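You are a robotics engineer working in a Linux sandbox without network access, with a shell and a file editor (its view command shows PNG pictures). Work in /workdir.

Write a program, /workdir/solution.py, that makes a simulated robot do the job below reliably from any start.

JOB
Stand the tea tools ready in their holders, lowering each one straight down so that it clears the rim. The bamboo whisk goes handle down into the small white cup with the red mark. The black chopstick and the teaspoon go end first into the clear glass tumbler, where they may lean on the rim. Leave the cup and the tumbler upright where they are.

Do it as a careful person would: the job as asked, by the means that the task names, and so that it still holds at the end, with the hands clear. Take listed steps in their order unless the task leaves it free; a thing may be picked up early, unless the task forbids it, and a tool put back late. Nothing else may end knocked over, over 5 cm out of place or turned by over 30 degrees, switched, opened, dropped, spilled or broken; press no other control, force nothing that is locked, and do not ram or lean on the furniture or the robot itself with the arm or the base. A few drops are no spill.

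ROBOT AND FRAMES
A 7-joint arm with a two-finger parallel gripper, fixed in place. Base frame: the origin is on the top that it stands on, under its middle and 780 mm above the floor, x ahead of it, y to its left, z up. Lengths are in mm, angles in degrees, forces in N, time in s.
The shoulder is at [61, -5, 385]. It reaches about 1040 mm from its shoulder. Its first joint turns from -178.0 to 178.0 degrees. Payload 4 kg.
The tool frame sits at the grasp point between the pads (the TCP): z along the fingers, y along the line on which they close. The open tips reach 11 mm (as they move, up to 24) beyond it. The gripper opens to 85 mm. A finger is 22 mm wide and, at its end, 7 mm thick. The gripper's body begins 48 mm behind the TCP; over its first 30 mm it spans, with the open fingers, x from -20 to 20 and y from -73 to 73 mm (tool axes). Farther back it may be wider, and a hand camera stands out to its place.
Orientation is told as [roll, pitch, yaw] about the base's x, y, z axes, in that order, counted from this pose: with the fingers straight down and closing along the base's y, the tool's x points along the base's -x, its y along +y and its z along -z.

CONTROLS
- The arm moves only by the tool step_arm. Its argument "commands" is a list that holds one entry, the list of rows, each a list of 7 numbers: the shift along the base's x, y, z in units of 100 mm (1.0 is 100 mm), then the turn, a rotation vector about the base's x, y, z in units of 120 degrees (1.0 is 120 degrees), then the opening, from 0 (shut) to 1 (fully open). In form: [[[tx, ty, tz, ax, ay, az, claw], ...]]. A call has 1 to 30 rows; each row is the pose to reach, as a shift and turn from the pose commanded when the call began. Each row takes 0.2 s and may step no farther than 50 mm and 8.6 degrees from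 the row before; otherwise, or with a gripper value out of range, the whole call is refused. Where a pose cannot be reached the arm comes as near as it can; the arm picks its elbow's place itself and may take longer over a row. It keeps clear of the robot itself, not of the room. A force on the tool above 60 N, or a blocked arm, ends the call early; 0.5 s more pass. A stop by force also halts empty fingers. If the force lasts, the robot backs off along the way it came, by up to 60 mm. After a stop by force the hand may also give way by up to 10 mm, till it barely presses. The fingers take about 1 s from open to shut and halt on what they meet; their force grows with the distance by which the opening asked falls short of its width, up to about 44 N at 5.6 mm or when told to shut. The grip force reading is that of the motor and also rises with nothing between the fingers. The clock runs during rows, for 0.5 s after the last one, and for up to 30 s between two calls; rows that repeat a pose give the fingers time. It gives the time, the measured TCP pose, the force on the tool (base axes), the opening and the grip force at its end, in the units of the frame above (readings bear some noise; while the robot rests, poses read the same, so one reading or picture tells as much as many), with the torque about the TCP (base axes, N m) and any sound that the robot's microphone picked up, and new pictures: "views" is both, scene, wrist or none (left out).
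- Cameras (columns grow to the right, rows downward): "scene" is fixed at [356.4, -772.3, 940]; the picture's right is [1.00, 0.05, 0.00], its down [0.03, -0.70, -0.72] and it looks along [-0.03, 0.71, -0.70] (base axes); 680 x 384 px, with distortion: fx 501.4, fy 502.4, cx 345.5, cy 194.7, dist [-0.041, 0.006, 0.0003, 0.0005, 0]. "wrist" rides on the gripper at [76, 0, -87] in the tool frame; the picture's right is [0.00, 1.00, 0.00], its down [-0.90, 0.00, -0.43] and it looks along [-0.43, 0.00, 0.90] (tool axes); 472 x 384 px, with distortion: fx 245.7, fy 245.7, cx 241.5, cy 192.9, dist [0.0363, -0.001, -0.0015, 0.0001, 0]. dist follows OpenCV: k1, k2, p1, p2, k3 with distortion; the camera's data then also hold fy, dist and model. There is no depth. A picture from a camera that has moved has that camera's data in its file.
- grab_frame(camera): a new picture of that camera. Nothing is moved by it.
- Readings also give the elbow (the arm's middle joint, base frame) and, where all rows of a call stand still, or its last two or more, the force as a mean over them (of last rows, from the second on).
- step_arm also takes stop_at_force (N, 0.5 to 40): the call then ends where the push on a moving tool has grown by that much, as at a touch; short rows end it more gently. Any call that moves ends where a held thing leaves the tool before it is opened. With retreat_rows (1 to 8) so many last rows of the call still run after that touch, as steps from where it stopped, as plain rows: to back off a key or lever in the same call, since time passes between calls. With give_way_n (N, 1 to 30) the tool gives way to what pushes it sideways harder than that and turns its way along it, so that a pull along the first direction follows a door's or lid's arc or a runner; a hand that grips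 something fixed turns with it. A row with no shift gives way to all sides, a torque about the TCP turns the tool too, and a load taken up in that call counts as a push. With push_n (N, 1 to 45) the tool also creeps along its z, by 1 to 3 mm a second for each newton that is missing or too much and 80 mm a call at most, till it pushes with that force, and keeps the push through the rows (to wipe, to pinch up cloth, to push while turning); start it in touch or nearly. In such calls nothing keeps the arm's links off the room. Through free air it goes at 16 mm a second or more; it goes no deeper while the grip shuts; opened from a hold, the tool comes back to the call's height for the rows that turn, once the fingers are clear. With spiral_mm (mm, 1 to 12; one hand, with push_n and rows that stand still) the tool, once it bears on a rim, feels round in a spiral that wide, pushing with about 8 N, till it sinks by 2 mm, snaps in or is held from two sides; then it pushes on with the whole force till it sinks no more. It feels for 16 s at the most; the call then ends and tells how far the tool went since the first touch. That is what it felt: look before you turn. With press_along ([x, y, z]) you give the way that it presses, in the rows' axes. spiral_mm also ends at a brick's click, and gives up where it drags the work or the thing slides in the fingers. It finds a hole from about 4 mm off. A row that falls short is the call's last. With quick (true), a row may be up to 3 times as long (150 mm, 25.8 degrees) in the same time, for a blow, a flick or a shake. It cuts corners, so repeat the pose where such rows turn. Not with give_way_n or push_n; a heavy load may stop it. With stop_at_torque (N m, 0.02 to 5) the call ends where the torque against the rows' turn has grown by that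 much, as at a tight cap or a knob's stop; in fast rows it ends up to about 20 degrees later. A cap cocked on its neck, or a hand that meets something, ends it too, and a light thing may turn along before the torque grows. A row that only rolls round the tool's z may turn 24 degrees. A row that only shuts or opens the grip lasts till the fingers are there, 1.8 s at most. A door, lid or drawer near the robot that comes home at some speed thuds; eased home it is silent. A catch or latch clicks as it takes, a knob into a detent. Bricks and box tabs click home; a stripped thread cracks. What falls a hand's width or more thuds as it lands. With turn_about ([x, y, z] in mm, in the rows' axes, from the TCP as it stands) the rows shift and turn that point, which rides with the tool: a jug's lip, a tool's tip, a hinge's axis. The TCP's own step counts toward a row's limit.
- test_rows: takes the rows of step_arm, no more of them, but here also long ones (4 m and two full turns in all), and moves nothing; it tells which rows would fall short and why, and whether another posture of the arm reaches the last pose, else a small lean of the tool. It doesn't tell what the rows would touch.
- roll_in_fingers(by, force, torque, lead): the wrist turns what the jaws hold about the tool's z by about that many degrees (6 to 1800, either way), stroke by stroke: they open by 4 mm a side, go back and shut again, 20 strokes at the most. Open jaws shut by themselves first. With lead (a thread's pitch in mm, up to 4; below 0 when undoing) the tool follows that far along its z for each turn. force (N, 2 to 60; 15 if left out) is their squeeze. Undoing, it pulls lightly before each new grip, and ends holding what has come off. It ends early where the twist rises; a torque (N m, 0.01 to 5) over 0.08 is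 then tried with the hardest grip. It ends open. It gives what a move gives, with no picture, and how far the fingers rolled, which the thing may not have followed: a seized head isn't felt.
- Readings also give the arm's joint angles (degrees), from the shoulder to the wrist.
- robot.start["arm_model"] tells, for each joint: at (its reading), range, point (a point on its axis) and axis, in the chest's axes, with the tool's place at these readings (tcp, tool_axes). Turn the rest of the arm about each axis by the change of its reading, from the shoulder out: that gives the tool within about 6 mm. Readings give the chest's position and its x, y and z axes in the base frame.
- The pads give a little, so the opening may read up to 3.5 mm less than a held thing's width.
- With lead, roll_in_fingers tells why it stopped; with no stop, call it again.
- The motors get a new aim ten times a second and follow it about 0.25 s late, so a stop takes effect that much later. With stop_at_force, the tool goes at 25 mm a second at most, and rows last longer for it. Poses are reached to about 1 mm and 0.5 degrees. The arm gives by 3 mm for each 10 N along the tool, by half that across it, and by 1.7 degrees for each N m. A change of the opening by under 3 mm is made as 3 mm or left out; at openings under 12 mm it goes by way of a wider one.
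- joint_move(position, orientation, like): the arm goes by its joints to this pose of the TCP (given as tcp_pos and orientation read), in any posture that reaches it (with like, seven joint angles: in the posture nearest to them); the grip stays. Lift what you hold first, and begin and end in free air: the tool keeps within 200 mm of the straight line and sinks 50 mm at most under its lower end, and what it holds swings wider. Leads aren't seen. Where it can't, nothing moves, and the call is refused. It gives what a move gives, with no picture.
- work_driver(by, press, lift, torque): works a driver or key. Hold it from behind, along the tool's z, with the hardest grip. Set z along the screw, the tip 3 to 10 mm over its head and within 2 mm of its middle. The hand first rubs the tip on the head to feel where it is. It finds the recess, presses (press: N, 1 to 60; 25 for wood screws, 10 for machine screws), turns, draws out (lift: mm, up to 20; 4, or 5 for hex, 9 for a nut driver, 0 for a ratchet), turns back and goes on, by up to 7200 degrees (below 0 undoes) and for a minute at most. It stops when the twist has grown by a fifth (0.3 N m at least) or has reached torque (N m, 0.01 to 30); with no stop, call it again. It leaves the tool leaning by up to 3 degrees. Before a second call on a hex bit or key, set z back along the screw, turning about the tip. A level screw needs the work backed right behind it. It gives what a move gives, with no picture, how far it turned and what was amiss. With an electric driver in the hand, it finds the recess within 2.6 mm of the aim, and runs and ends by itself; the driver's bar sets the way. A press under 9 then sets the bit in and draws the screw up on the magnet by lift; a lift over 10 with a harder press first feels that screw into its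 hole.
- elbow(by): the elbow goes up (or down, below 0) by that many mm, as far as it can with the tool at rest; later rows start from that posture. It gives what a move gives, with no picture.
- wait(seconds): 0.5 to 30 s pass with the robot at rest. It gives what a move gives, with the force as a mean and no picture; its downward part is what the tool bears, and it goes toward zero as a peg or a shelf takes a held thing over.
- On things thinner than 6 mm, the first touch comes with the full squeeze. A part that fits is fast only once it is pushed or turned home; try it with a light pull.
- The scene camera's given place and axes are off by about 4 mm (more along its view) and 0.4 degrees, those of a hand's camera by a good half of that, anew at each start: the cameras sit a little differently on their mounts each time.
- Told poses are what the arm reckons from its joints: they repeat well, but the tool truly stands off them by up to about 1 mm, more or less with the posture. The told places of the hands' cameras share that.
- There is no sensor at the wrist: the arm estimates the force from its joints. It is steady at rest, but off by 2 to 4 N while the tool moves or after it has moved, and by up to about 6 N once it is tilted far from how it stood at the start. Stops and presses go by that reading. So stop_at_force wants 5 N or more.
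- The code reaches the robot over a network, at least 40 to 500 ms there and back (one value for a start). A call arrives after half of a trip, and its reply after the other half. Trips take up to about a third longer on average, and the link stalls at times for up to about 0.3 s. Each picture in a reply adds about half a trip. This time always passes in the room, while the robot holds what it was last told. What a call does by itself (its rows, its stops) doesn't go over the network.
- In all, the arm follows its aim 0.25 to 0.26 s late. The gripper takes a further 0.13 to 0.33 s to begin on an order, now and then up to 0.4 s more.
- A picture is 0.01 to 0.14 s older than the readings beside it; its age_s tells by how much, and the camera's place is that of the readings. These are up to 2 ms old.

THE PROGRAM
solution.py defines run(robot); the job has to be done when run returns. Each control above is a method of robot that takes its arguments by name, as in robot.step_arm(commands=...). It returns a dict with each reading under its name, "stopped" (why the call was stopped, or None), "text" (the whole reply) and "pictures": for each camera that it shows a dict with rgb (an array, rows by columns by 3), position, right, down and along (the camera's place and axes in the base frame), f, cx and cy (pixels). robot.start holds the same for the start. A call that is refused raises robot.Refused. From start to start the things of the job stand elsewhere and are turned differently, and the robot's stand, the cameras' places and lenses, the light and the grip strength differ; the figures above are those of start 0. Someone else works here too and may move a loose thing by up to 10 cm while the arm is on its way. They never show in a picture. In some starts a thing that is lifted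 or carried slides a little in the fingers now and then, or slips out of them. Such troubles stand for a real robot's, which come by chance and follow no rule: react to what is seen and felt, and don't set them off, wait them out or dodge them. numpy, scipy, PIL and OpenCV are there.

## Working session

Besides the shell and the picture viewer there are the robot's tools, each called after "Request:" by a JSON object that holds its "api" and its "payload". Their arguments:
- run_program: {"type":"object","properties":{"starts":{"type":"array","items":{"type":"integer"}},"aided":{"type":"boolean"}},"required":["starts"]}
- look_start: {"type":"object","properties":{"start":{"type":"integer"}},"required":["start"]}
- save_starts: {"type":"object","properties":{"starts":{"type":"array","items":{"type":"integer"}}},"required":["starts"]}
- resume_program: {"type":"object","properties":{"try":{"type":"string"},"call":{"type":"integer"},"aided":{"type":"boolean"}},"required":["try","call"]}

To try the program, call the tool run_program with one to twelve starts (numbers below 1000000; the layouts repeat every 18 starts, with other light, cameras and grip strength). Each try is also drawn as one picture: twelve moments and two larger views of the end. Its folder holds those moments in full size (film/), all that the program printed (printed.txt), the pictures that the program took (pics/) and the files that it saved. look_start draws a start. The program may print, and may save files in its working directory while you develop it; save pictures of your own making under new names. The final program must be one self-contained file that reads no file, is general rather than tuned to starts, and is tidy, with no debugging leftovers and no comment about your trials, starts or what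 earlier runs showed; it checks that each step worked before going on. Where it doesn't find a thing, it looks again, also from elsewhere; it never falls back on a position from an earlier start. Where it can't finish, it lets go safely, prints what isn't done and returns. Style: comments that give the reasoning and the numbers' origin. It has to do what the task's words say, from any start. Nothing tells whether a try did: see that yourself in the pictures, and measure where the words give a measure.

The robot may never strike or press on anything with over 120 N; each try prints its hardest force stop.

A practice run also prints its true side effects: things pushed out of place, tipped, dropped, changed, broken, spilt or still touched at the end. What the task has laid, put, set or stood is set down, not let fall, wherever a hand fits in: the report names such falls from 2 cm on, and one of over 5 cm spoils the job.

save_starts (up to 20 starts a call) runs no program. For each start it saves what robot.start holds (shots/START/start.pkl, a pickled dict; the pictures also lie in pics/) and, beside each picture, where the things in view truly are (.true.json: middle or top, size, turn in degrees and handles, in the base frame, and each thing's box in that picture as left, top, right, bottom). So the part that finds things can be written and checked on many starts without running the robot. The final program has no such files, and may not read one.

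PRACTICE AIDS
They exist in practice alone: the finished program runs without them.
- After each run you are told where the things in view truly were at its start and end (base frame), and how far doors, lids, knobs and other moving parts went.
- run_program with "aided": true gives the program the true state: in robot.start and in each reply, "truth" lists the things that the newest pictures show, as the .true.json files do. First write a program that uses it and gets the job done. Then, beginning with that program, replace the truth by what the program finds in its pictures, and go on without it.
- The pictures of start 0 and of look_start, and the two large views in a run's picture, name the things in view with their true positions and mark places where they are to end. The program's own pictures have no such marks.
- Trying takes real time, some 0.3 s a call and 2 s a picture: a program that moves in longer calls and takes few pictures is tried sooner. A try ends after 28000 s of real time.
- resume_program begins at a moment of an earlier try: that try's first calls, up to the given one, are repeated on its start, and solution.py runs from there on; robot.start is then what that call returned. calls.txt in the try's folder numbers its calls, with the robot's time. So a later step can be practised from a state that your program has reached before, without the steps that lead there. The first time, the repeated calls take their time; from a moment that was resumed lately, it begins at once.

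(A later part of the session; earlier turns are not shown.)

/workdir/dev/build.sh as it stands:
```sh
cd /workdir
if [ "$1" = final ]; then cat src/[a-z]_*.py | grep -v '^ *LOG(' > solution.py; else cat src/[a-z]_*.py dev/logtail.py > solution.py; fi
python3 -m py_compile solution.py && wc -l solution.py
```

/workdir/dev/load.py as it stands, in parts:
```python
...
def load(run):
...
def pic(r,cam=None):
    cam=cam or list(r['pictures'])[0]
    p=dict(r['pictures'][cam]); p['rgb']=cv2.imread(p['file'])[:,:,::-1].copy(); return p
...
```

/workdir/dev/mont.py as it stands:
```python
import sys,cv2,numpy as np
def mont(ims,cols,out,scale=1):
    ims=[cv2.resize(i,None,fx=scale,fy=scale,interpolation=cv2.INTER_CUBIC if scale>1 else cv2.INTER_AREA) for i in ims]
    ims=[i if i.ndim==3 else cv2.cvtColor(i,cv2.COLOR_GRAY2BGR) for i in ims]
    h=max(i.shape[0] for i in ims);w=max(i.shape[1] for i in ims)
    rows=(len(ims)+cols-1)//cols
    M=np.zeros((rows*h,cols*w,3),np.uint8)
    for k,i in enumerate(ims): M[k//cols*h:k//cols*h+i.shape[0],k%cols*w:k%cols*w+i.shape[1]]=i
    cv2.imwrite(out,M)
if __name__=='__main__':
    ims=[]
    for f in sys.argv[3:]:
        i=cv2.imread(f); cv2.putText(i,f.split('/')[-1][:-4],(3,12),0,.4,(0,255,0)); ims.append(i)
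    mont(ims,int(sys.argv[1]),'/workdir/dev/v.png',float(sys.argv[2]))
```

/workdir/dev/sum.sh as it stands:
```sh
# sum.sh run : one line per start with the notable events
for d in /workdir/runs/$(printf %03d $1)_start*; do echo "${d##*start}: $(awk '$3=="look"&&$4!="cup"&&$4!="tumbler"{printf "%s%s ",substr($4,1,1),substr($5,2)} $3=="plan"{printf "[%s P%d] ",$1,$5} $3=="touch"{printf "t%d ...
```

Request:
{"api": "run_program", "payload": {"starts": [236,242,243,244,245,246,248,249]}}

```text
start 236: the program ran to its end; ended at 541 s after 388 calls; force stops 0; side effects: none; picture: runs/035_start236/film.png
truly, at the start (base frame, mm): bamboo whisk middle [512.0, 68.0, 54.0], turned 44.0 degrees; sake cup top [833.0, 115.0, 5.0], turned -12.0 degrees; teaspoon middle [457.0, -29.0, 7.0], turned 170.0 degrees; chopstick middle [339.0, -28.0, 4.0], turned -135.0 degrees; plastic cup middle [574.0, 175.0, 146.0], turned -135.0 degrees; plastic cup middle [574.0, 175.0, 141.0], turned -135.0 degrees; plastic cup middle [574.0, 175.0, 136.0], turned -135.0 degrees; plastic cup middle [574.0, 175.0, 131.0], turned -135.0 degrees; plastic cup middle [574.0, 175.0, 126.0], turned -135.0 degrees; plastic cup middle [574.0, 175.0, 121.0], turned -135.0 degrees; plastic cup middle [574.0, 175.0, 116.0], turned -135.0 degrees; plastic cup middle [574.0, 175.0, 111.0], turned -135.0 degrees; plastic cup middle [574.0, 175.0, 106.0], turned -135.0 degrees; plastic cup middle [574.0, 175.0, 101.0], turned -135.0 degrees; plastic cup middle [574.0, 175.0, 96.0], turned -135.0 degrees; plastic cup middle [574.0, 175.0, 92.0], turned -135.0 degrees
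truly, at the end (base frame, mm): bamboo whisk middle [833.0, 115.0, 59.0], turned -33.0 degrees; sake cup top [833.0, 115.0, 5.0], turned -12.0 degrees; teaspoon middle [352.0, -124.0, 70.0], turned -34.0 degrees; tumbler top [371.0, -125.0, 12.0], turned 153.0 degrees; chopstick middle [335.0, -106.0, 103.0], turned -28.0 degrees; tumbler middle [371.0, -125.0, 46.0], turned 153.0 degrees; steel mixing bowl middle [578.0, -266.0, 49.0], turned -135.0 degrees; plastic glove middle [196.0, -241.0, 2.0], its own corners [[163.0, -123.0, 0.0], [53.0, -215.0, 0.0], [121.0, -340.0, 16.0], [316.0, -269.0, 10.0]], 100% lying open; plastic glove middle [195.0, -252.0, 0.0], its own corners [[141.0, -126.0, 0.0], [49.0, -239.0, 0.0], [126.0, -366.0, 1.0], [329.0, -324.0, 0.0]], 100% lying open; small dish middle [633.0, -33.0, 12.0], turned -65.0 degrees; plastic glove middle [383.0, -472.0, 0.0], its own corners [[289.0, -340.0, 0.0], [223.0, -484.0, 1.0], [420.0, -616.0, 0.0], [547.0, -442.0, 0.0]], 100% lying open; small dish middle [698.0, -96.0, 12.0], turned -135.0 degrees; plastic glove middle [390.0, -473.0, 1.0], its own corners [[354.0, -334.0, 0.0], [237.0, -449.0, 1.0], [411.0, -615.0, 6.0], [544.0, -462.0, 6.0]], 100% lying open; plastic cup middle [574.0, 175.0, 146.0], turned -135.0 degrees; plastic cup middle [574.0, 175.0, 141.0], turned -135.0 degrees; plastic cup middle [574.0, 175.0, 136.0], turned -135.0 degrees
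truly, parts that move: kettle switch turns from 0 (shut) to 14 (open) degrees: 0 at the start, 0 to 0 on the way, 0 at the end; kettle lid turns from 0 (shut) to 82 (open) degrees: -0 at the start, -0 to -0 on the way, -0 at the end
The teaspoon needs another attempt: the move ended early (stopped in row 5: the held thing left the tool; the commanded pose is now the measured one).
The whisk stands in the cup.
The chopstick stands in the tumbler.
The teaspoon stands in the tumbler.

start 242: the program ran to its end; ended at 479 s after 378 calls; force stops 0; side effects: none; picture: runs/035_start242/film.png
truly, at the start (base frame, mm): bamboo whisk middle [499.0, 101.0, 54.0], turned 94.0 degrees; sake cup top [700.0, 256.0, 5.0], turned 24.0 degrees; teaspoon middle [509.0, -56.0, 7.0], turned -135.0 degrees; tumbler top [368.0, -168.0, 12.0], turned 64.0 degrees; chopstick middle [325.0, -6.0, 4.0], turned 38.0 degrees; steel mixing bowl middle [578.0, -266.0, 49.0], turned -135.0 degrees; tumbler middle [368.0, -168.0, 46.0], turned 64.0 degrees; small dish middle [633.0, -33.0, 12.0], turned -65.0 degrees; small dish middle [698.0, -96.0, 12.0], turned -135.0 degrees; plastic cup middle [574.0, 175.0, 146.0], turned -135.0 degrees; plastic cup middle [574.0, 175.0, 141.0], turned -135.0 degrees; plastic cup middle [574.0, 175.0, 136.0], turned -135.0 degrees; plastic cup middle [574.0, 175.0, 131.0], turned -135.0 degrees; plastic cup middle [574.0, 175.0, 126.0], turned -135.0 degrees; plastic cup middle [574.0, 175.0, 121.0], turned -135.0 degrees; plastic cup middle [574.0, 175.0, 116.0], turned -135.0 degrees
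truly, at the end (base frame, mm): teaspoon middle [388.0, -141.0, 80.0], turned -138.0 degrees; tumbler top [368.0, -168.0, 12.0], turned 64.0 degrees; chopstick middle [332.0, -146.0, 104.0], turned 149.0 degrees; tumbler middle [368.0, -168.0, 46.0], turned 64.0 degrees; steel mixing bowl middle [578.0, -266.0, 49.0], turned -135.0 degrees; plastic glove middle [196.0, -241.0, 2.0], its own corners [[163.0, -123.0, 0.0], [53.0, -215.0, 0.0], [122.0, -340.0, 16.0], [316.0, -269.0, 10.0]], 100% lying open; plastic glove middle [195.0, -252.0, 0.0], its own corners [[141.0, -126.0, 0.0], [49.0, -239.0, 0.0], [126.0, -366.0, 1.0], [329.0, -324.0, 0.0]], 100% lying open; small dish middle [633.0, -33.0, 12.0], turned -65.0 degrees; small dish middle [698.0, -96.0, 12.0], turned -135.0 degrees; plastic glove middle [383.0, -472.0, 0.0], its own corners [[289.0, -340.0, 0.0], [223.0, -484.0, 1.0], [421.0, -616.0, 0.0], [548.0, -442.0, 0.0]], 100% lying open; plastic glove middle [390.0, -473.0, 1.0], its own corners [[354.0, -334.0, 0.0], [237.0, -448.0, 1.0], [411.0, -614.0, 6.0], [544.0, -462.0, 6.0]], 100% lying open; plastic cup middle [574.0, 175.0, 146.0], turned -135.0 degrees; plastic cup middle [574.0, 175.0, 141.0], turned -135.0 degrees; plastic cup middle [574.0, 175.0, 136.0], turned -135.0 degrees; plastic cup middle [574.0, 175.0, 131.0], turned -135.0 degrees; plastic cup middle [574.0, 175.0, 126.0], turned -135.0 degrees
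truly, parts that move: kettle lid turns from 0 (shut) to 82 (open) degrees: -0 at the start, -0 to -0 on the way, -0 at the end
The whisk needs another attempt: it seems to have been moved.
The whisk stands in the cup.
The chopstick stands in the tumbler.
The teaspoon stands in the tumbler.

start 243: the program ran to its end; ended at 467 s after 340 calls; force stops 0; side effects: none; picture: runs/035_start243/film.png
truly, at the start (base frame, mm): bamboo whisk middle [491.0, 108.0, 54.0], turned -26.0 degrees; sake cup top [740.0, 213.0, 5.0], turned -145.0 degrees; teaspoon middle [502.0, -14.0, 7.0], turned -122.0 degrees; chopstick middle [339.0, -28.0, 4.0], turned -135.0 degrees; plastic cup middle [574.0, 175.0, 146.0], turned -135.0 degrees; plastic cup middle [574.0, 175.0, 141.0], turned -135.0 degrees; plastic cup middle [574.0, 175.0, 136.0], turned -135.0 degrees; plastic cup middle [574.0, 175.0, 131.0], turned -135.0 degrees; plastic cup middle [574.0, 175.0, 126.0], turned -135.0 degrees; plastic cup middle [574.0, 175.0, 121.0], turned -135.0 degrees; plastic cup middle [574.0, 175.0, 116.0], turned -135.0 degrees; plastic cup middle [574.0, 175.0, 111.0], turned -135.0 degrees; plastic cup middle [574.0, 175.0, 106.0], turned -135.0 degrees; plastic cup middle [574.0, 175.0, 101.0], turned -135.0 degrees; plastic cup middle [574.0, 175.0, 96.0], turned -135.0 degrees; plastic cup middle [574.0, 175.0, 92.0], turned -135.0 degrees
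truly, at the end (base frame, mm): bamboo whisk middle [742.0, 214.0, 59.0], turned -11.0 degrees; sake cup top [740.0, 213.0, 5.0], turned -145.0 degrees; teaspoon middle [419.0, -91.0, 79.0], turned -119.0 degrees; tumbler top [405.0, -119.0, 12.0], turned 149.0 degrees; chopstick middle [369.0, -100.0, 102.0], turned -31.0 degrees; tumbler middle [405.0, -119.0, 46.0], turned 149.0 degrees; plastic glove middle [196.0, -241.0, 2.0], its own corners [[163.0, -123.0, 0.0], [53.0, -215.0, 0.0], [122.0, -340.0, 16.0], [316.0, -269.0, 10.0]], 100% lying open; plastic glove middle [195.0, -252.0, 0.0], its own corners [[141.0, -126.0, 0.0], [49.0, -239.0, 0.0], [126.0, -366.0, 1.0], [329.0, -324.0, 0.0]], 100% lying open; steel mixing bowl middle [578.0, -266.0, 49.0], turned -135.0 degrees; plastic glove middle [383.0, -472.0, 0.0], its own corners [[289.0, -340.0, 0.0], [223.0, -484.0, 1.0], [421.0, -616.0, 0.0], [548.0, -442.0, 0.0]], 100% lying open; plastic glove middle [390.0, -473.0, 1.0], its own corners [[354.0, -334.0, 0.0], [237.0, -448.0, 1.0], [411.0, -614.0, 6.0], [544.0, -462.0, 6.0]], 100% lying open; small dish middle [633.0, -33.0, 12.0], turned -65.0 degrees
truly, parts that move: kettle lid turns from 0 (shut) to 82 (open) degrees: -0 at the start, -0 to -0 on the way, -0 at the end; kettle switch turns from 0 (shut) to 14 (open) degrees: 0 at the start, 0 to 0 on the way, 0 at the end
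The whisk stands in the cup.
The chopstick stands in the tumbler.
The teaspoon stands in the tumbler.

start 244: the program ran to its end; ended at 498 s after 347 calls; force stops 0; side effects: none; picture: runs/035_start244/film.png
truly, at the start (base frame, mm): bamboo whisk middle [502.0, 69.0, 54.0], turned 107.0 degrees; sake cup top [668.0, 243.0, 5.0], turned -68.0 degrees; teaspoon middle [529.0, -11.0, 7.0], turned 44.0 degrees; chopstick middle [340.0, -9.0, 4.0], turned -131.0 degrees; plastic cup middle [574.0, 175.0, 146.0], turned -135.0 degrees; plastic cup middle [574.0, 175.0, 141.0], turned -135.0 degrees; plastic cup middle [574.0, 175.0, 136.0], turned -135.0 degrees; plastic cup middle [574.0, 175.0, 131.0], turned -135.0 degrees; plastic cup middle [574.0, 175.0, 126.0], turned -135.0 degrees; plastic cup middle [574.0, 175.0, 121.0], turned -135.0 degrees; plastic cup middle [574.0, 175.0, 116.0], turned -135.0 degrees; plastic cup middle [574.0, 175.0, 111.0], turned -135.0 degrees; plastic cup middle [574.0, 175.0, 106.0], turned -135.0 degrees; plastic cup middle [574.0, 175.0, 101.0], turned -135.0 degrees; plastic cup middle [574.0, 175.0, 96.0], turned -135.0 degrees; plastic cup middle [574.0, 175.0, 92.0], turned -135.0 degrees
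truly, at the end (base frame, mm): bamboo whisk middle [666.0, 245.0, 59.0], turned 102.0 degrees; sake cup top [668.0, 243.0, 5.0], turned -68.0 degrees; teaspoon middle [401.0, -93.0, 67.0], turned -122.0 degrees; tumbler top [393.0, -103.0, 12.0], turned 134.0 degrees; chopstick middle [359.0, -82.0, 104.0], turned -30.0 degrees; tumbler middle [393.0, -103.0, 46.0], turned 134.0 degrees; steel mixing bowl middle [578.0, -266.0, 49.0], turned -135.0 degrees; small dish middle [633.0, -33.0, 12.0], turned -65.0 degrees; plastic cup middle [574.0, 175.0, 146.0], turned -135.0 degrees; plastic cup middle [574.0, 175.0, 141.0], turned -135.0 degrees; plastic cup middle [574.0, 175.0, 136.0], turned -135.0 degrees; plastic cup middle [574.0, 175.0, 131.0], turned -135.0 degrees; plastic cup middle [574.0, 175.0, 126.0], turned -135.0 degrees; plastic cup middle [574.0, 175.0, 121.0], turned -135.0 degrees; plastic cup middle [574.0, 175.0, 116.0], turned -135.0 degrees; plastic cup middle [574.0, 175.0, 111.0], turned -135.0 degrees
truly, parts that move: kettle lid turns from 0 (shut) to 82 (open) degrees: -0 at the start, -0 to -0 on the way, -0 at the end; kettle switch turns from 0 (shut) to 14 (open) degrees: 0 at the start, 0 to 0 on the way, 0 at the end
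The whisk stands in the cup.
The chopstick stands in the tumbler.
The teaspoon stands in the tumbler.

start 245: the program ran to its end; ended at 822 s after 627 calls; force stops 0; side effects: none; picture: runs/035_start245/film.png
truly, at the start (base frame, mm): bamboo whisk middle [454.0, 99.0, 54.0], turned 107.0 degrees; sake cup top [734.0, 195.0, 5.0], turned 3.0 degrees; teaspoon middle [477.0, -41.0, 7.0], turned -117.0 degrees; chopstick middle [310.0, -20.0, 4.0], turned 55.0 degrees; plastic cup middle [574.0, 175.0, 146.0], turned -135.0 degrees; plastic cup middle [574.0, 175.0, 141.0], turned -135.0 degrees; plastic cup middle [574.0, 175.0, 136.0], turned -135.0 degrees; plastic cup middle [574.0, 175.0, 131.0], turned -135.0 degrees; plastic cup middle [574.0, 175.0, 126.0], turned -135.0 degrees; plastic cup middle [574.0, 175.0, 121.0], turned -135.0 degrees; plastic cup middle [574.0, 175.0, 116.0], turned -135.0 degrees; plastic cup middle [574.0, 175.0, 111.0], turned -135.0 degrees; plastic cup middle [574.0, 175.0, 106.0], turned -135.0 degrees; plastic cup middle [574.0, 175.0, 101.0], turned -135.0 degrees; plastic cup middle [574.0, 175.0, 96.0], turned -135.0 degrees; plastic cup middle [574.0, 175.0, 92.0], turned -135.0 degrees
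truly, at the end (base frame, mm): bamboo whisk middle [736.0, 199.0, 59.0], turned -142.0 degrees; sake cup top [734.0, 195.0, 5.0], turned 3.0 degrees; teaspoon middle [355.0, -161.0, 69.0], turned 40.0 degrees; chopstick middle [341.0, -123.0, 106.0], turned 144.0 degrees; plastic glove middle [196.0, -241.0, 2.0], its own corners [[163.0, -123.0, 0.0], [53.0, -215.0, 0.0], [121.0, -340.0, 16.0], [316.0, -269.0, 10.0]], 100% lying open; plastic glove middle [195.0, -252.0, 0.0], its own corners [[141.0, -126.0, 0.0], [49.0, -239.0, 0.0], [126.0, -366.0, 1.0], [329.0, -324.0, 0.0]], 100% lying open; tumbler middle [369.0, -154.0, 46.0], turned 140.0 degrees; plastic glove middle [383.0, -472.0, 0.0], its own corners [[289.0, -340.0, 0.0], [223.0, -484.0, 1.0], [420.0, -616.0, 0.0], [547.0, -442.0, 0.0]], 100% lying open; plastic glove middle [390.0, -473.0, 1.0], its own corners [[354.0, -334.0, 0.0], [237.0, -449.0, 1.0], [411.0, -615.0, 6.0], [544.0, -462.0, 6.0]], 100% lying open; steel mixing bowl middle [578.0, -266.0, 49.0], turned -135.0 degrees; kitchen scale middle [-11.0, -456.0, 9.0], turned -132.0 degrees
truly, parts that move: kettle switch turns from 0 (shut) to 14 (open) degrees: 0 at the start, 0 to 0 on the way, 0 at the end; kettle lid turns from 0 (shut) to 82 (open) degrees: -0 at the start, -0 to -0 on the way, -0 at the end
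The whisk needs another attempt: it seems to have been moved.
The whisk needs another attempt: it seems to have been moved.
The teaspoon needs another attempt: the move ended early (stopped in row 18: the held thing left the tool; the commanded pose is now the measured one).
The whisk stands in the cup.
The chopstick stands in the tumbler.
The teaspoon stands in the tumbler.

start 246: the program ran to its end; ended at 459 s after 335 calls; force stops 0; side effects: none; picture: runs/035_start246/film.png
truly, at the start (base frame, mm): bamboo whisk middle [518.0, 35.0, 54.0], turned 128.0 degrees; sake cup top [670.0, 247.0, 5.0], turned 121.0 degrees; teaspoon middle [473.0, -108.0, 7.0], turned -122.0 degrees; tumbler top [407.0, -36.0, 12.0], turned -177.0 degrees; chopstick middle [320.0, 5.0, 4.0], turned -132.0 degrees; plastic cup middle [574.0, 175.0, 146.0], turned -135.0 degrees; plastic cup middle [574.0, 175.0, 141.0], turned -135.0 degrees; plastic cup middle [574.0, 175.0, 136.0], turned -135.0 degrees; plastic cup middle [574.0, 175.0, 131.0], turned -135.0 degrees; plastic cup middle [574.0, 175.0, 126.0], turned -135.0 degrees; plastic cup middle [574.0, 175.0, 121.0], turned -135.0 degrees; plastic cup middle [574.0, 175.0, 116.0], turned -135.0 degrees; plastic cup middle [574.0, 175.0, 111.0], turned -135.0 degrees; plastic cup middle [574.0, 175.0, 106.0], turned -135.0 degrees; plastic cup middle [574.0, 175.0, 101.0], turned -135.0 degrees; plastic cup middle [574.0, 175.0, 96.0], turned -135.0 degrees
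truly, at the end (base frame, mm): bamboo whisk middle [668.0, 249.0, 59.0], turned 128.0 degrees; sake cup top [670.0, 247.0, 5.0], turned 121.0 degrees; teaspoon middle [414.0, -5.0, 79.0], turned -103.0 degrees; tumbler top [407.0, -36.0, 12.0], turned -177.0 degrees; chopstick middle [365.0, -37.0, 102.0], turned 0.0 degrees; tumbler middle [407.0, -36.0, 46.0], turned -177.0 degrees; plastic cup middle [574.0, 175.0, 146.0], turned -135.0 degrees; plastic cup middle [574.0, 175.0, 141.0], turned -135.0 degrees; plastic cup middle [574.0, 175.0, 136.0], turned -135.0 degrees; plastic cup middle [574.0, 175.0, 131.0], turned -135.0 degrees; plastic cup middle [574.0, 175.0, 126.0], turned -135.0 degrees; plastic cup middle [574.0, 175.0, 121.0], turned -135.0 degrees; plastic cup middle [574.0, 175.0, 116.0], turned -135.0 degrees; plastic cup middle [574.0, 175.0, 111.0], turned -135.0 degrees; plastic cup middle [574.0, 175.0, 106.0], turned -135.0 degrees; plastic cup middle [574.0, 175.0, 101.0], turned -135.0 degrees
truly, parts that move: kettle switch turns from 0 (shut) to 14 (open) degrees: 0 at the start, 0 to 0 on the way, 0 at the end; kettle lid turns from 0 (shut) to 82 (open) degrees: -0 at the start, -0 to -0 on the way, -0 at the end
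The whisk stands in the cup.
The chopstick stands in the tumbler.
The teaspoon stands in the tumbler.

start 248: the program ran to its end; ended at 742 s after 473 calls; force stops 0; side effects: none; picture: runs/035_start248/film.png
truly, at the start (base frame, mm): bamboo whisk middle [499.0, 81.0, 54.0], turned -126.0 degrees; sake cup top [672.0, 269.0, 5.0], turned 163.0 degrees; teaspoon middle [474.0, -23.0, 7.0], turned -66.0 degrees; tumbler top [390.0, -153.0, 12.0], turned -132.0 degrees; chopstick middle [339.0, -28.0, 4.0], turned -135.0 degrees; steel mixing bowl middle [578.0, -266.0, 49.0], turned -135.0 degrees; tumbler middle [390.0, -153.0, 46.0], turned -132.0 degrees; plastic glove middle [390.0, -473.0, 1.0], its own corners [[354.0, -334.0, 0.0], [237.0, -449.0, 1.0], [411.0, -615.0, 6.0], [544.0, -462.0, 6.0]], 100% lying open; plastic glove middle [383.0, -472.0, 0.0], its own corners [[289.0, -340.0, 0.0], [223.0, -484.0, 1.0], [420.0, -616.0, 0.0], [547.0, -442.0, 0.0]], 100% lying open; small dish middle [633.0, -33.0, 12.0], turned -65.0 degrees; small dish middle [698.0, -96.0, 12.0], turned -135.0 degrees; plastic glove middle [196.0, -241.0, 2.0], its own corners [[163.0, -123.0, 0.0], [53.0, -215.0, 0.0], [121.0, -340.0, 16.0], [316.0, -269.0, 10.0]], 100% lying open; plastic glove middle [195.0, -252.0, 0.0], its own corners [[141.0, -126.0, 0.0], [49.0, -239.0, 0.0], [126.0, -366.0, 1.0], [329.0, -324.0, 0.0]], 100% lying open
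truly, at the end (base frame, mm): bamboo whisk middle [669.0, 271.0, 59.0], turned -85.0 degrees; sake cup top [672.0, 269.0, 5.0], turned 163.0 degrees; teaspoon middle [406.0, -124.0, 80.0], turned -130.0 degrees; tumbler top [390.0, -153.0, 12.0], turned -132.0 degrees; chopstick middle [354.0, -133.0, 102.0], turned -31.0 degrees; tumbler middle [390.0, -153.0, 46.0], turned -132.0 degrees; plastic glove middle [196.0, -241.0, 2.0], its own corners [[163.0, -123.0, 0.0], [53.0, -215.0, 0.0], [121.0, -340.0, 16.0], [316.0, -269.0, 10.0]], 100% lying open; plastic glove middle [195.0, -252.0, 0.0], its own corners [[141.0, -126.0, 0.0], [49.0, -239.0, 0.0], [126.0, -366.0, 1.0], [329.0, -324.0, 0.0]], 100% lying open; plastic cup middle [574.0, 175.0, 146.0], turned -135.0 degrees; plastic cup middle [574.0, 175.0, 141.0], turned -135.0 degrees; plastic cup middle [574.0, 175.0, 136.0], turned -135.0 degrees; plastic cup middle [574.0, 175.0, 131.0], turned -135.0 degrees; steel mixing bowl middle [578.0, -266.0, 49.0], turned -135.0 degrees; plastic cup middle [574.0, 175.0, 126.0], turned -135.0 degrees; plastic cup middle [574.0, 175.0, 121.0], turned -135.0 degrees; plastic cup middle [574.0, 175.0, 116.0], turned -135.0 degrees
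truly, parts that move: kettle lid turns from 0 (shut) to 82 (open) degrees: -0 at the start, -0 to -0 on the way, -0 at the end; kettle switch turns from 0 (shut) to 14 (open) degrees: 0 at the start, 0 to 0 on the way, 0 at the end
The whisk needs another attempt: it seems to have been moved.
The whisk needs another attempt: the move ended early (stopped in row 12: the held thing left the tool; the commanded pose is now the measured one).
The whisk stands in the cup.
The chopstick stands in the tumbler.
The teaspoon stands in the tumbler.

start 249: the program ran to its end; ended at 492 s after 369 calls; force stops 0; side effects: none; picture: runs/035_start249/film.png
truly, at the start (base frame, mm): bamboo whisk middle [441.0, -27.0, 54.0], turned 1.0 degrees; sake cup top [692.0, 252.0, 5.0], turned -119.0 degrees; teaspoon middle [509.0, -57.0, 7.0], turned -135.0 degrees; chopstick middle [339.0, -28.0, 4.0], turned -135.0 degrees; plastic cup middle [574.0, 175.0, 146.0], turned -135.0 degrees; plastic cup middle [574.0, 175.0, 141.0], turned -135.0 degrees; plastic cup middle [574.0, 175.0, 136.0], turned -135.0 degrees; plastic cup middle [574.0, 175.0, 131.0], turned -135.0 degrees; plastic cup middle [574.0, 175.0, 126.0], turned -135.0 degrees; plastic cup middle [574.0, 175.0, 121.0], turned -135.0 degrees; plastic cup middle [574.0, 175.0, 116.0], turned -135.0 degrees; plastic cup middle [574.0, 175.0, 111.0], turned -135.0 degrees; plastic cup middle [574.0, 175.0, 106.0], turned -135.0 degrees; plastic cup middle [574.0, 175.0, 101.0], turned -135.0 degrees; plastic cup middle [574.0, 175.0, 96.0], turned -135.0 degrees; plastic cup middle [574.0, 175.0, 92.0], turned -135.0 degrees
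truly, at the end (base frame, mm): teaspoon middle [379.0, -77.0, 80.0], turned -126.0 degrees; tumbler top [362.0, -105.0, 12.0], turned -107.0 degrees; chopstick middle [325.0, -85.0, 102.0], turned -30.0 degrees; tumbler middle [362.0, -105.0, 46.0], turned -107.0 degrees; steel mixing bowl middle [578.0, -266.0, 49.0], turned -135.0 degrees; plastic glove middle [196.0, -241.0, 2.0], its own corners [[163.0, -123.0, 0.0], [53.0, -215.0, 0.0], [121.0, -340.0, 16.0], [316.0, -269.0, 10.0]], 100% lying open; plastic glove middle [195.0, -252.0, 0.0], its own corners [[141.0, -126.0, 0.0], [49.0, -239.0, 0.0], [126.0, -366.0, 1.0], [329.0, -324.0, 0.0]], 100% lying open; plastic glove middle [383.0, -472.0, 0.0], its own corners [[289.0, -340.0, 0.0], [223.0, -484.0, 1.0], [420.0, -616.0, 0.0], [547.0, -442.0, 0.0]], 100% lying open; plastic glove middle [390.0, -473.0, 1.0], its own corners [[354.0, -334.0, 0.0], [237.0, -449.0, 1.0], [411.0, -615.0, 6.0], [544.0, -462.0, 6.0]], 100% lying open; small dish middle [633.0, -33.0, 12.0], turned -65.0 degrees; small dish middle [698.0, -96.0, 12.0], turned -135.0 degrees; plastic cup middle [574.0, 175.0, 146.0], turned -135.0 degrees; plastic cup middle [574.0, 175.0, 141.0], turned -135.0 degrees; plastic cup middle [574.0, 175.0, 136.0], turned -135.0 degrees; plastic cup middle [574.0, 175.0, 131.0], turned -135.0 degrees; plastic cup middle [574.0, 175.0, 126.0], turned -135.0 degrees
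truly, parts that move: kettle switch turns from 0 (shut) to 14 (open) degrees: 0 at the start, 0 to 0 on the way, 0 at the end; kettle lid turns from 0 (shut) to 82 (open) degrees: -0 at the start, -0 to -0 on the way, -0 at the end
The teaspoon needs another attempt: it seems to have been moved.
The whisk stands in the cup.
The chopstick stands in the tumbler.
The teaspoon stands in the tumbler.
```

```bash
cd /workdir; sh dev/sum.sh 35; ls runs/035_start242; grep -h "look whisk" runs/035_start242/notes.txt runs/035_start249/notes.txt; cat runs/035_start245/notes.txt | cut -c1-200
```

```text
236: S w.39 [51 P3] Ht8 Ht1 t0 w.32 c.44 [105 P4] t0 t1 c.57 t.38 [161 P11] t0 !174:move_ended_early_(stopped_in t.37 [192 P14] t0 t1 t.10 w.29 c.44 t.10 
242: S w.37 [48 P7] !55:seems_to_have_been_moved w.89 w.17 [81 P10] Ht1 t2 w.30 c.47 [130 P4] t0 t0 c.57 t.42 [181 P8] t0 t3 t.08 w.29 c.50 t.07 
243: S w.52 [48 P4] Ht1 t0 w.49 c.51 [97 P3] t0 t1 c.59 t.42 [159 P8] t0 t0 t.11 w.38 c.56 t.08 
244: S w.44 [48 P3] Ht1 t0 w.32 c.55 [100 P2] t0 t4 c.52 t.36 [162 P11] t0 t-2 t.10 w.33 c.47 t.08 
245: S w.43 [48 P4] !54:seems_to_have_been_moved w.19 S w.21 w.16 w.18 w.34 w.22 [138 P49] !142:seems_to_have_been_moved w.23 [159 P63] t-2 w.67 [190 P7] Ht1 t-2 w.44 c.48 [235 P4] t0 t0 c.53 t.40 [296 P8] t0 !308:move_ended_early_(stopped_in t.34 [325 P0] t-2 t.40 [355 P11] t0 t-3 t.09 w.37 c.47 t.07 
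246: S w.17 [45 P2] Ht1 t0 w.13 c.39 [92 P4] t0 t0 c.54 t.29 [150 P9] t0 t-2 t.04 w.18 c.53 t.09 
248: S w.45 [48 P4] !54:seems_to_have_been_moved w.39 [72 P57] t0 w.82 [104 P12] !114:move_ended_early_(stopped_in w.78 w.56 [139 P21] Ht9 Ht4 t-2 w.39 c.50 [189 P3] t0 t0 c.58 t.39 [246 P6] t0 t0 t.10 w.50 c.57 t.08 
249: S w.41 [47 P2] Ht1 t0 w.32 c.53 [95 P5] t0 t0 c.61 t.34 [150 P8] !156:seems_to_have_been_moved t.39 [171 P11] t0 t-2 t.09 w.36 c.54 t.10 
calls.txt
film
film.png
log.pkl
notes.txt
pics
printed.txt
solution.py
48 t99 look whisk 0.37 <whisk 500,102,54 t0 h-180>
72 t143 look whisk 0.89 <whisk 451,-10,21 t79 h-109>
81 t156 look whisk 1.17 <whisk 451,-10,21 t79 h-108>
116 t226 look whisk 0.30 <whisk 700,260,59 t2 h-69>
231 t434 look whisk 0.29 <whisk 701,260,59 t3 h-69>
47 t103 look whisk 0.41 <whisk 440,-29,54 t0 h-180>
80 t165 look whisk 0.32 <whisk 691,254,59 t2 h98>
224 t437 look whisk 0.36 <whisk 692,253,59 t1 h4>
32 t44 survey 13 [ 1.2 -0.6  0.7  0.1 -0.1  0.2] <tumbl 370,-152,46 t0 h-180> <cup 738,198,22 t0 h-180> <whisk 455,101,54 t0 h-180> <chops 310,-20,3 t90 h55> <teasp 479,-38,6 t90 h-117> ['mix', 'cup',
40 t86 look cup 0.89 <cup 736,198,22 t0 h-180>
48 t97 look whisk 0.43 <whisk 456,101,54 t0 h-180>
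48 t97 plan cost 4.1 flip 0 along 95 hand [-60. -20.  -0.] to [736. 196. 105. -80. -20.  -0.] final [0. 0.]
52 t110 close 100 0.33 [ 0.4 -1.4  0. ] 0 1.00 True
54 t112 close 45 0.00 [ 4.9 -4.6  0. ] 0 1.00 True
54 t112 SETBACK it seems to have been moved
54 t112 open | w 74.4 F 0.1
64 t127 look cup 0.88 <cup 736,198,22 t0 h-180>
70 t136 look whisk 0.19 <whisk 415,68,54 t180 h-180>
103 t185 survey 13 [ 1.6 -0.3  0.7  0.2 -0.1  0.2] <tumbl 370,-152,46 t0 h-180> <cup 736,198,22 t0 h-180> <whisk 456,101,54 t0 h-180> <chops 310,-20,3 t90 h55> <teasp 479,-38,6 t90 h-117> ['mix', 'cup
109 t225 look whisk 0.21 <whisk 415,68,54 t180 h-180>
116 t237 look whisk 0.16 <whisk 415,67,54 t180 h-180>
125 t251 look whisk 0.18 <whisk 415,68,54 t180 h-180>
132 t264 look whisk 0.34 <whisk 415,68,54 t180 h-180>
138 t277 look whisk 0.22 <whisk 415,67,54 t180 h-180>
138 t277 plan cost 49.5 flip 1 along 80 hand [-90.  75.  -0.] to [455.  15.  29. -90. -26.  -0.] final [-101.   -0.]
142 t289 close 100 0.07 [ 0.8 -3.7 -0. ] 0 1.00 True
142 t289 SETBACK it seems to have been moved
142 t289 open | w 38.0 F 1.6
150 t303 look cup 1.01 <cup 738,198,22 t0 h-180>
158 t315 look whisk 0.23 <whisk 415,68,54 t180 h-180>
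159 t320 plan cost 63.4 flip 1 along 80 hand [90. 65. -0.] to [415.  42.  28.  90. -36.  -0.] final [-101.    0.]
163 t327 close 100 0.11 [-0.8  0.2 -0. ] 0 1.00 True
165 t329 close 45 0.37 [-0.6  0.2  0. ] 0 1.00 True
167 t334 grip 22.10 | w 23.2 F 0.3
170 t341 above | w 23.2 F -0.2
173 t348 touch -2.08 | w 22.0 F 1.3
174 t349 placed | w 22.0 F 1.3
175 t350 open | w 38.0 F 1.1
184 t365 look cup 0.95 <cup 736,200,22 t0 h-180>
190 t375 look whisk 1.67 <whisk 413,52,21 t79 h88>
190 t375 plan cost 7.8 flip 0 along 95 hand [88. 29.  0.] to [734. 203. 103. 115. -50.  -0.] final [0. 0.]
194 t387 close 100 1.46 [ 1.2 -0.7  0. ] 0 1.00 True
196 t388 close 45 1.93 [-0.6 -0.2  0. ] 0 1.00 True
198 t393 grip 58.00 | w 57.2 F -0.5
201 t403 above | w 57.2 F 1.0
202 t403 held <whisk 736,200,123 t0 h-65> 0.00 <whisk 739,197,121 t1 h-60> [ 3.9 -3.5 -2.1]
205 t412 touch -2.01 | w 57.2 F 1.5
206 t412 placed | w 57.2 F 1.5
207 t414 open | w 74.0 F 0.8
217 t430 look cup 0.62 <cup 736,198,22 t0 h-180>
223 t436 look whisk 0.44 <whisk 735,199,59 t2 h-142>
229 t451 look tumbler 0.89 <tumbl 372,-152,46 t0 h-180>
235 t460 look chopstick 0.48 <chops 310,-20,3 t90 h55>
235 t460 plan cost 4.5 flip 1 along 134 hand [-125.   20.   -0.] to [ 349. -175.  154. -135.  -70.   -0.] final [-12.  33.]
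241 t485 close 100 0.53 [-0.3  0.2  0. ] 0.20 1.00 [False False]
243 t486 close 45 0.57 [0. 0. 0.] 0.00 1.00 [False False]
245 t487 close 25 0.59 [0. 0. 0.] 0.00 1.00 [False False]
247 t492 touch 0.19 | w 22.4 F -0.1
249 t494 grip 5.27 | w 4.4 F 0.1
252 t502 above | w 4.4 F -0.5
255 t511 touch 0.51 | w 4.4 F -0.5
257 t515 placed | w 4.4 F 1.5
258 t516 open | w 22.0 F 0.2
271 t537 look tumbler 0.68 <tumbl 370,-152,46 t0 h-180>
277 t544 look chopstick 0.53 <chops 337,-128,102 t141 h147>
286 t559 look tumbler 0.75 <tumbl 370,-152,46 t0 h-180>
295 t569 look teaspoon 0.40 <teasp 479,-39,6 t90 h-117>
296 t572 plan cost 8.9 flip 0 along 98 hand [-117.   20.   -0.] to [ 355. -177.  117. -120.  -70.   -0.] final [0. 0.]
300 t581 close 100 0.40 [ 0.1 -0.1  0. ] -1.73 1.00 True
302 t583 close 45 0.41 [ 0.1 -0.1  0. ] -1.62 1.00 True
304 t588 touch 0.09 | w 23.6 F 1.2
306 t591 grip 7.54 | w 8.4 F 1.4
308 t597 SETBACK the move ended early (stopped in row 18: the held thing left
309 t599 open | w 24.0 F -0.4
318 t611 look tumbler 0.80 <tumbl 372,-154,46 t0 h-180>
324 t619 look teaspoon 0.34 <teasp 463,-100,6 t90 h63>
325 t622 plan DRAG cost 13.6 flip 0 along 26 hand [63. 10. -0.] to [476.  71.  26.  63.  10.  -0.] final [90.  0.]
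330 t642 close 100 0.22 [ 0. -0.  0.] -0.09 1.00 True
332 t644 close 45 0.19 [ 0.1 -0.   0. ] 1.35 1.00 True
334 t650 touch -2.15 | w 44.4 F 0.8
336 t653 grip 28.55 | w 28.4 F 3.5
339 t661 open | w 44.4 F 1.4
348 t677 look tumbler 0.80 <tumbl 372,-152,46 t0 h-180>
355 t687 look teaspoon 0.40 <teasp 458,36,6 t90 h63>
355 t687 plan cost 11.2 flip 0 along 98 hand [63. 20.  0.] to [ 374. -150.  117.   45.  -70.   -0.] final [0. 0.]
359 t697 close 100 0.25 [0. 0. 0.] 0.00 1.00 True
361 t699 close 45 0.31 [ 0.4 -0.2  0. ] -0.80 1.00 True
363 t704 touch -0.01 | w 23.6 F 1.7
365 t707 grip 7.54 | w 8.0 F 0.2
368 t715 above | w 8.0 F 0.2
371 t725 touch -3.99 | w 8.0 F 0.8
373 t726 placed | w 8.0 F -0.4
374 t728 open | w 24.0 F -0.4
384 t744 look tumbler 0.74 <tumbl 372,-152,46 t0 h-180>
390 t752 look teaspoon 0.09 <teasp 326,-232,6 t90 h35>
399 t767 look cup 0.72 <cup 736,200,22 t0 h-180>
405 t774 look whisk 0.37 <whisk 735,200,59 t4 h178>
413 t793 look tumbler 0.64 <tumbl 370,-152,46 t0 h-180>
421 t803 look chopstick 0.47 <chops 343,-121,104 t37 h-37>
427 t812 look tumbler 0.64 <tumbl 370,-152,46 t0 h-180>
435 t822 look teaspoon 0.07 <teasp 441,-339,6 t90 h56>
```

View /workdir/runs/035_start242/film.png

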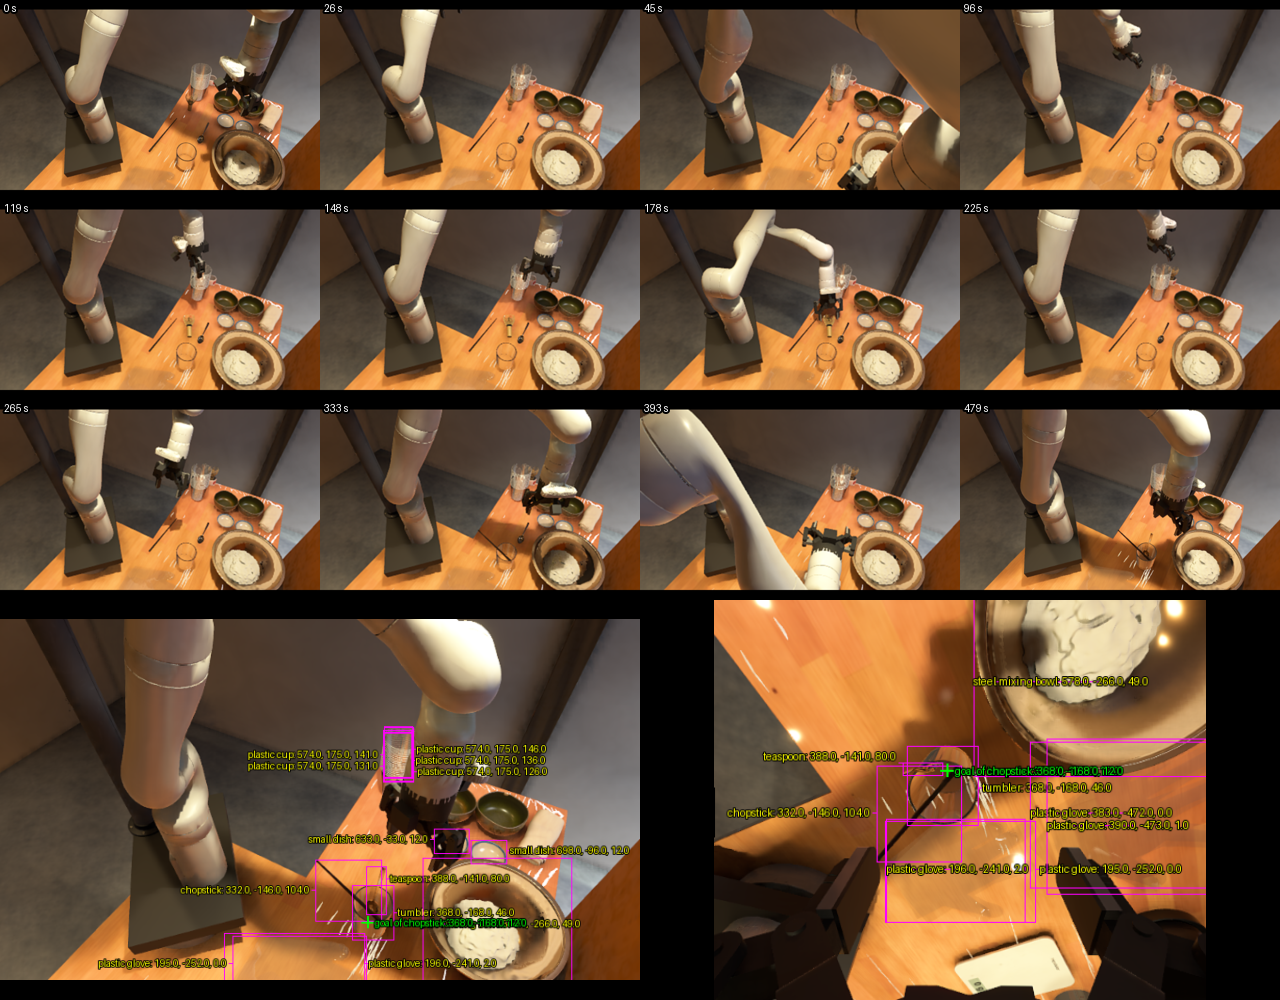

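View /workdir/runs/035_start249/film.png

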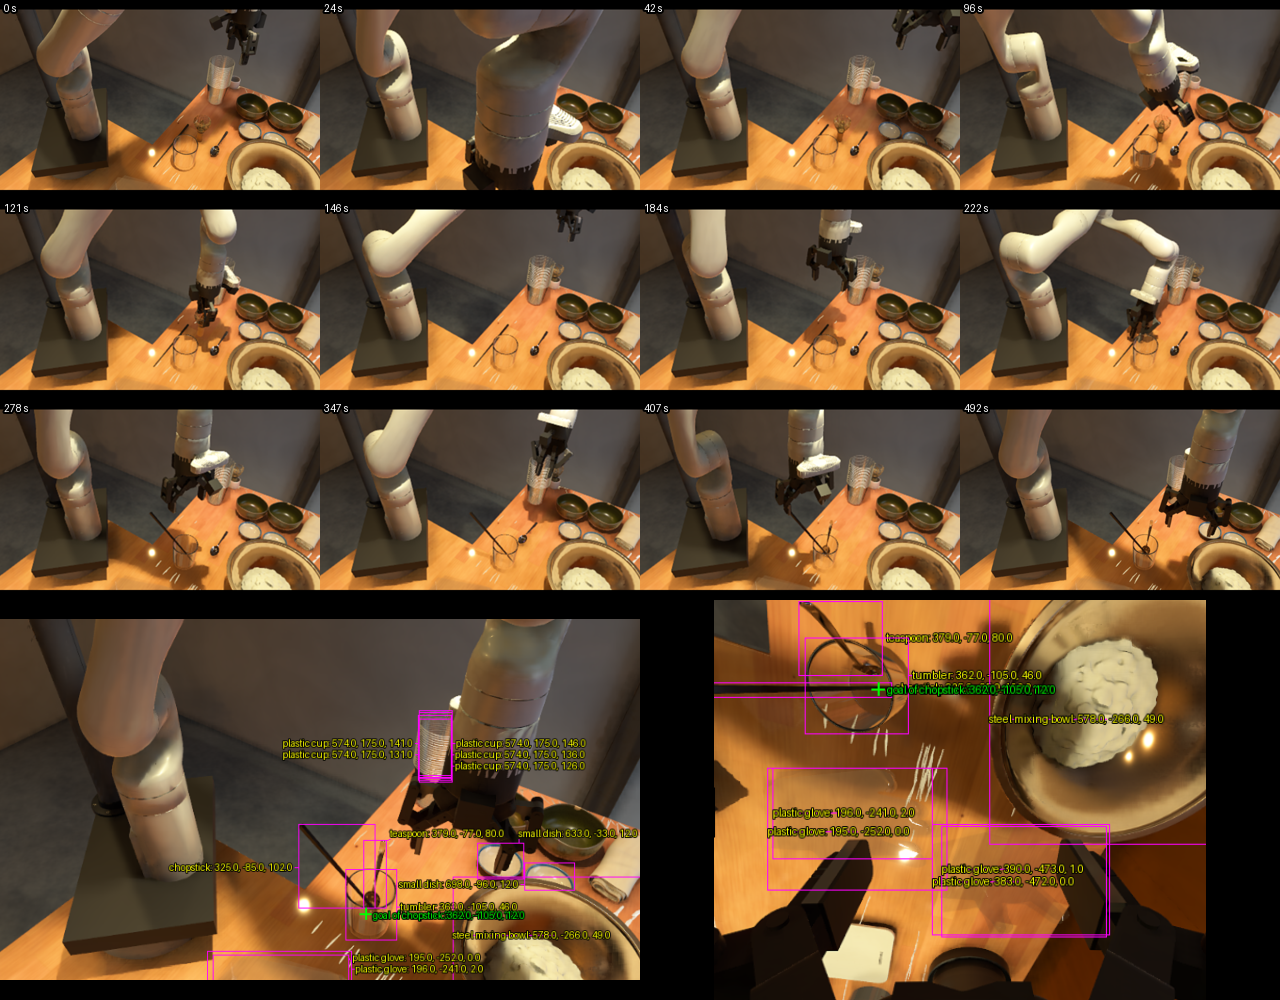

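```bash
cd /workdir; cat dev/load.py | head -40; grep -n "grab_frame" runs/035_start242/calls.txt | tail -20 | cut -c1-100; ls runs/035_start242/pics | tail -40 | tr '\n' ' '
```

```text
import pickle,glob,cv2,sys,os,numpy as np
def rundir(run):
    run=str(run)
    if '_' in run:
        a,b=run.split('_'); return f'/workdir/runs/{int(a):03d}_start{b}'
    return glob.glob(f'/workdir/runs/{int(run):03d}_*')[0]
def load(run):
    d=rundir(run)
    L=pickle.load(open(d+'/log.pkl','rb'))
    for cam in('wrist','scene'):
        fs=sorted(glob.glob(f'{d}/pics/*_{cam}.png'),key=lambda f:int(os.path.basename(f).split('_')[0]))
        es=[r for r in L if cam in r['pictures']]
        assert len(fs)>=len(es),(d,len(fs),len(es))
        for r,f in zip(es,fs[len(fs)-len(es):]): r['pictures'][cam]['file']=f
    for i,r in enumerate(L): r['i']=i
    return L
def pic(r,cam=None):
    cam=cam or list(r['pictures'])[0]
    p=dict(r['pictures'][cam]); p['rgb']=cv2.imread(p['file'])[:,:,::-1].copy(); return p
if __name__=='__main__':
    from mont import mont
    ims=[]
    for a in sys.argv[3:]:
        run,idx=a.split(':'); L=load(run)
        for i in idx.split(','):
            for r in ([L[int(i)]] if i.isdigit() else [r for r in L if r['pictures'] and r['tag'].startswith(i.replace('_',' '))]):
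                im=pic(r)['rgb'][:,:,::-1].copy(); cv2.putText(im,f"{run}:{r['i']} {r['tag']}",(3,12),0,.4,(0,255,0)); ims.append(im if im.shape[1]<500 else cv2.resize(im,None,fx=472/680,fy=472/680))
    mont(ims,int(sys.argv[1]),'/workdir/dev/v.png',float(sys.argv[2]))
312:312 407.1 s grab_frame
315:315 409.9 s grab_frame
319:319 417.1 s grab_frame
323:323 421.8 s grab_frame
326:326 425.1 s grab_frame
330:330 428.5 s grab_frame
333:333 431.0 s grab_frame
336:336 434.5 s grab_frame
339:339 444.2 s grab_frame
343:343 448.7 s grab_frame
347:347 451.9 s grab_frame
350:350 453.6 s grab_frame
353:353 455.9 s grab_frame
356:356 459.3 s grab_frame
360:360 463.9 s grab_frame
364:364 467.3 s grab_frame
367:367 470.0 s grab_frame
371:371 472.8 s grab_frame
375:375 476.5 s grab_frame
378:378 478.8 s grab_frame
347_wrist.json 347_wrist.png 350_wrist.json 350_wrist.png 355_wrist.json 355_wrist.png 359_wrist.json 359_wrist.png 362_wrist.json 362_wrist.png 366_wrist.json 366_wrist.png 369_wrist.json 369_wrist.png 372_wrist.json 372_wrist.png 376_wrist.json 376_wrist.png 380_wrist.json 380_wrist.png 384_wrist.json 384_wrist.png 387_wrist.json 387_wrist.png 390_wrist.json 390_wrist.png 393_wrist.json 393_wrist.png 398_wrist.json 398_wrist.png 402_wrist.json 402_wrist.png 405_wrist.json 405_wrist.png 409_wrist.json 409_wrist.png 413_wrist.json 413_wrist.png 416_wrist.json 416_wrist.png 
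```

```bash
cd /workdir; sh dev/build.sh final; grep -n "LOG\|open(\|pickle\|print(" solution.py; awk 'length>120' solution.py; python3 -m pyflakes solution.py 2>&1 | head; python3 - <<'E'
import ast,re,collections
src=open('solution.py').read()
t=ast.parse(src)
names=collections.Counter(re.findall(r'[A-Za-z_]\w*',src))
used=collections.Counter()
for n in ast.walk(t):
    if isinstance(n,ast.Name) and isinstance(n.ctx,ast.Load): used[n.id]+=1
    if isinstance(n,ast.Attribute) and isinstance(n.ctx,ast.Load): used[n.attr]+=1
for n in ast.walk(t):
    if isinstance(n,(ast.FunctionDef,ast.ClassDef)) and not used[n.name]: print('unused def',n.name)
    if isinstance(n,ast.Name) and isinstance(n.ctx,ast.Store) and not used[n.id]: print('unused name',n.id,n.lineno)
    if isinstance(n,ast.Attribute) and isinstance(n.ctx,ast.Store) and not used[n.attr]: print('unused attr',n.attr,n.lineno)
for f in ast.walk(t):
    if isinstance(f,ast.FunctionDef):
        loads={n.id for n in ast.walk(f) if isinstance(n,ast.Name) and isinstance(n.ctx,ast.Load)}
        st={n.id for n in ast.walk(f) if isinstance(n,ast.Name) and isinstance(n.ctx,ast.Store)}|{a.arg for a in f.args.args}
        for s in st-loads-{'_','self'}: print('local unused',f.name,s)
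E
grep -n -i "trial\|earlier run\|start [0-9]\|layout\|practice\|debug" solution.py; grep -n -B2 -A1 "^# -----" solution.py | head -60
```

```text
1654 solution.py
1638:            print(f"The {name} needs another attempt: {setback}.")
1654:    print(*reports.values(), sep="\n")
python3.13: No module named pyflakes
unused def __init__
unused def __init__
unused def __init__
unused def __init__
unused def __init__
unused def __init__
unused def __init__
unused name FOREIGN 879
unused name _ 1283
unused name _ 1331
unused name _ 1445
unused name _ 1586
unused name _ 301
unused name _ 403
unused name _ 803
unused name _ 816
unused name _ 855
unused name _ 1447
unused name _ 1458
unused name _ 667
unused name _ 857
unused name _ 1003
unused name _ 1076
unused name _ 433
26-
27-
28:# ---------------------------------------------------------------- geometry
29-
--
116-
117-
118:# ---------------------------------------------------------------- the things
119-
--
226-
227-
228:# ---------------------------------------------------------------- the arm
229-
--
414-
415-
416:# ---------------------------------------------------------------- planning
417-
--
875-
876-
877:# ---------------------------------------------------------------- pictures
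878-
--
1014-
1015-
1016:# ---------------------------------------------------------------- finding round things
1017-
--
1051-
1052-
1053:# ---------------------------------------------------------------- finding the tools
1054-
--
1287-
1288-
1289:# ---------------------------------------------------------------- looking around
1290-
--
1476-
1477-
1478:# ---------------------------------------------------------------- the job
1479-
```

```bash
cd /workdir; python3 dev/load.py 2 1 35_242:228,230 35_249:221,223
```

```text
Traceback (most recent call last):
  File "/workdir/dev/load.py", line 27, in <module>
    im=pic(r)['rgb'][:,:,::-1].copy(); cv2.putText(im,f"{run}:{r['i']} {r['tag']}",(3,12),0,.4,(0,255,0)); ims.append(im if im.shape[1]<500 else cv2.resize(im,None,fx=472/680,fy=472/680))
       ~~~^^^
  File "/workdir/dev/load.py", line 18, in pic
    cam=cam or list(r['pictures'])[0]
               ~~~~~~~~~~~~~~~~~~~^^^
IndexError: list index out of range
```

View /workdir/dev/v.png

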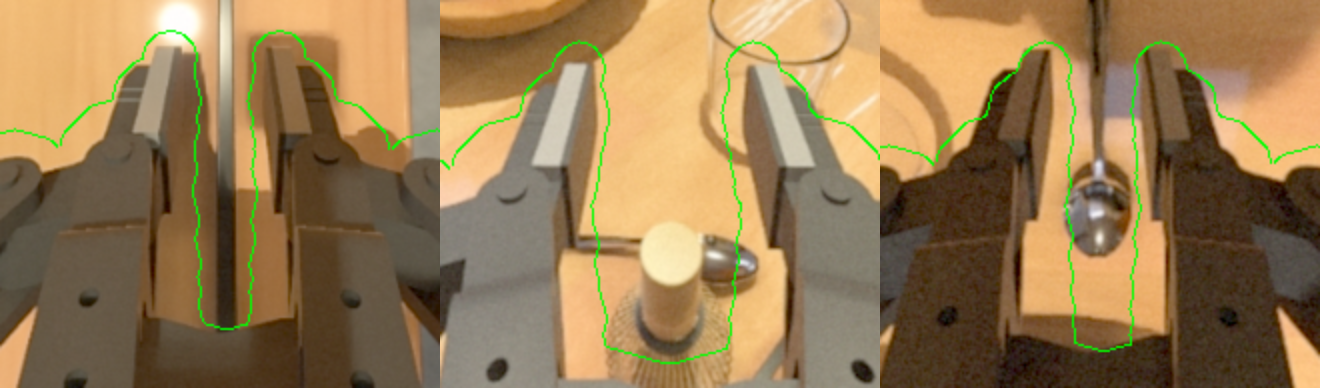

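```bash
cd /workdir; python3 - <<'E'
import sys
sys.path.insert(0,'dev')
from load import *
from mont import mont
ims=[]
for run,upto in (('35_242',231),('35_249',224)):
    L=load(run)
    for r in [r for r in L[:upto] if r['pictures']][-3:]:
        ims.append(pic(r)['rgb'][:,:,::-1].copy())
mont(ims,3,'dev/v.png',0.9)
E
```

```text
(no output)
```

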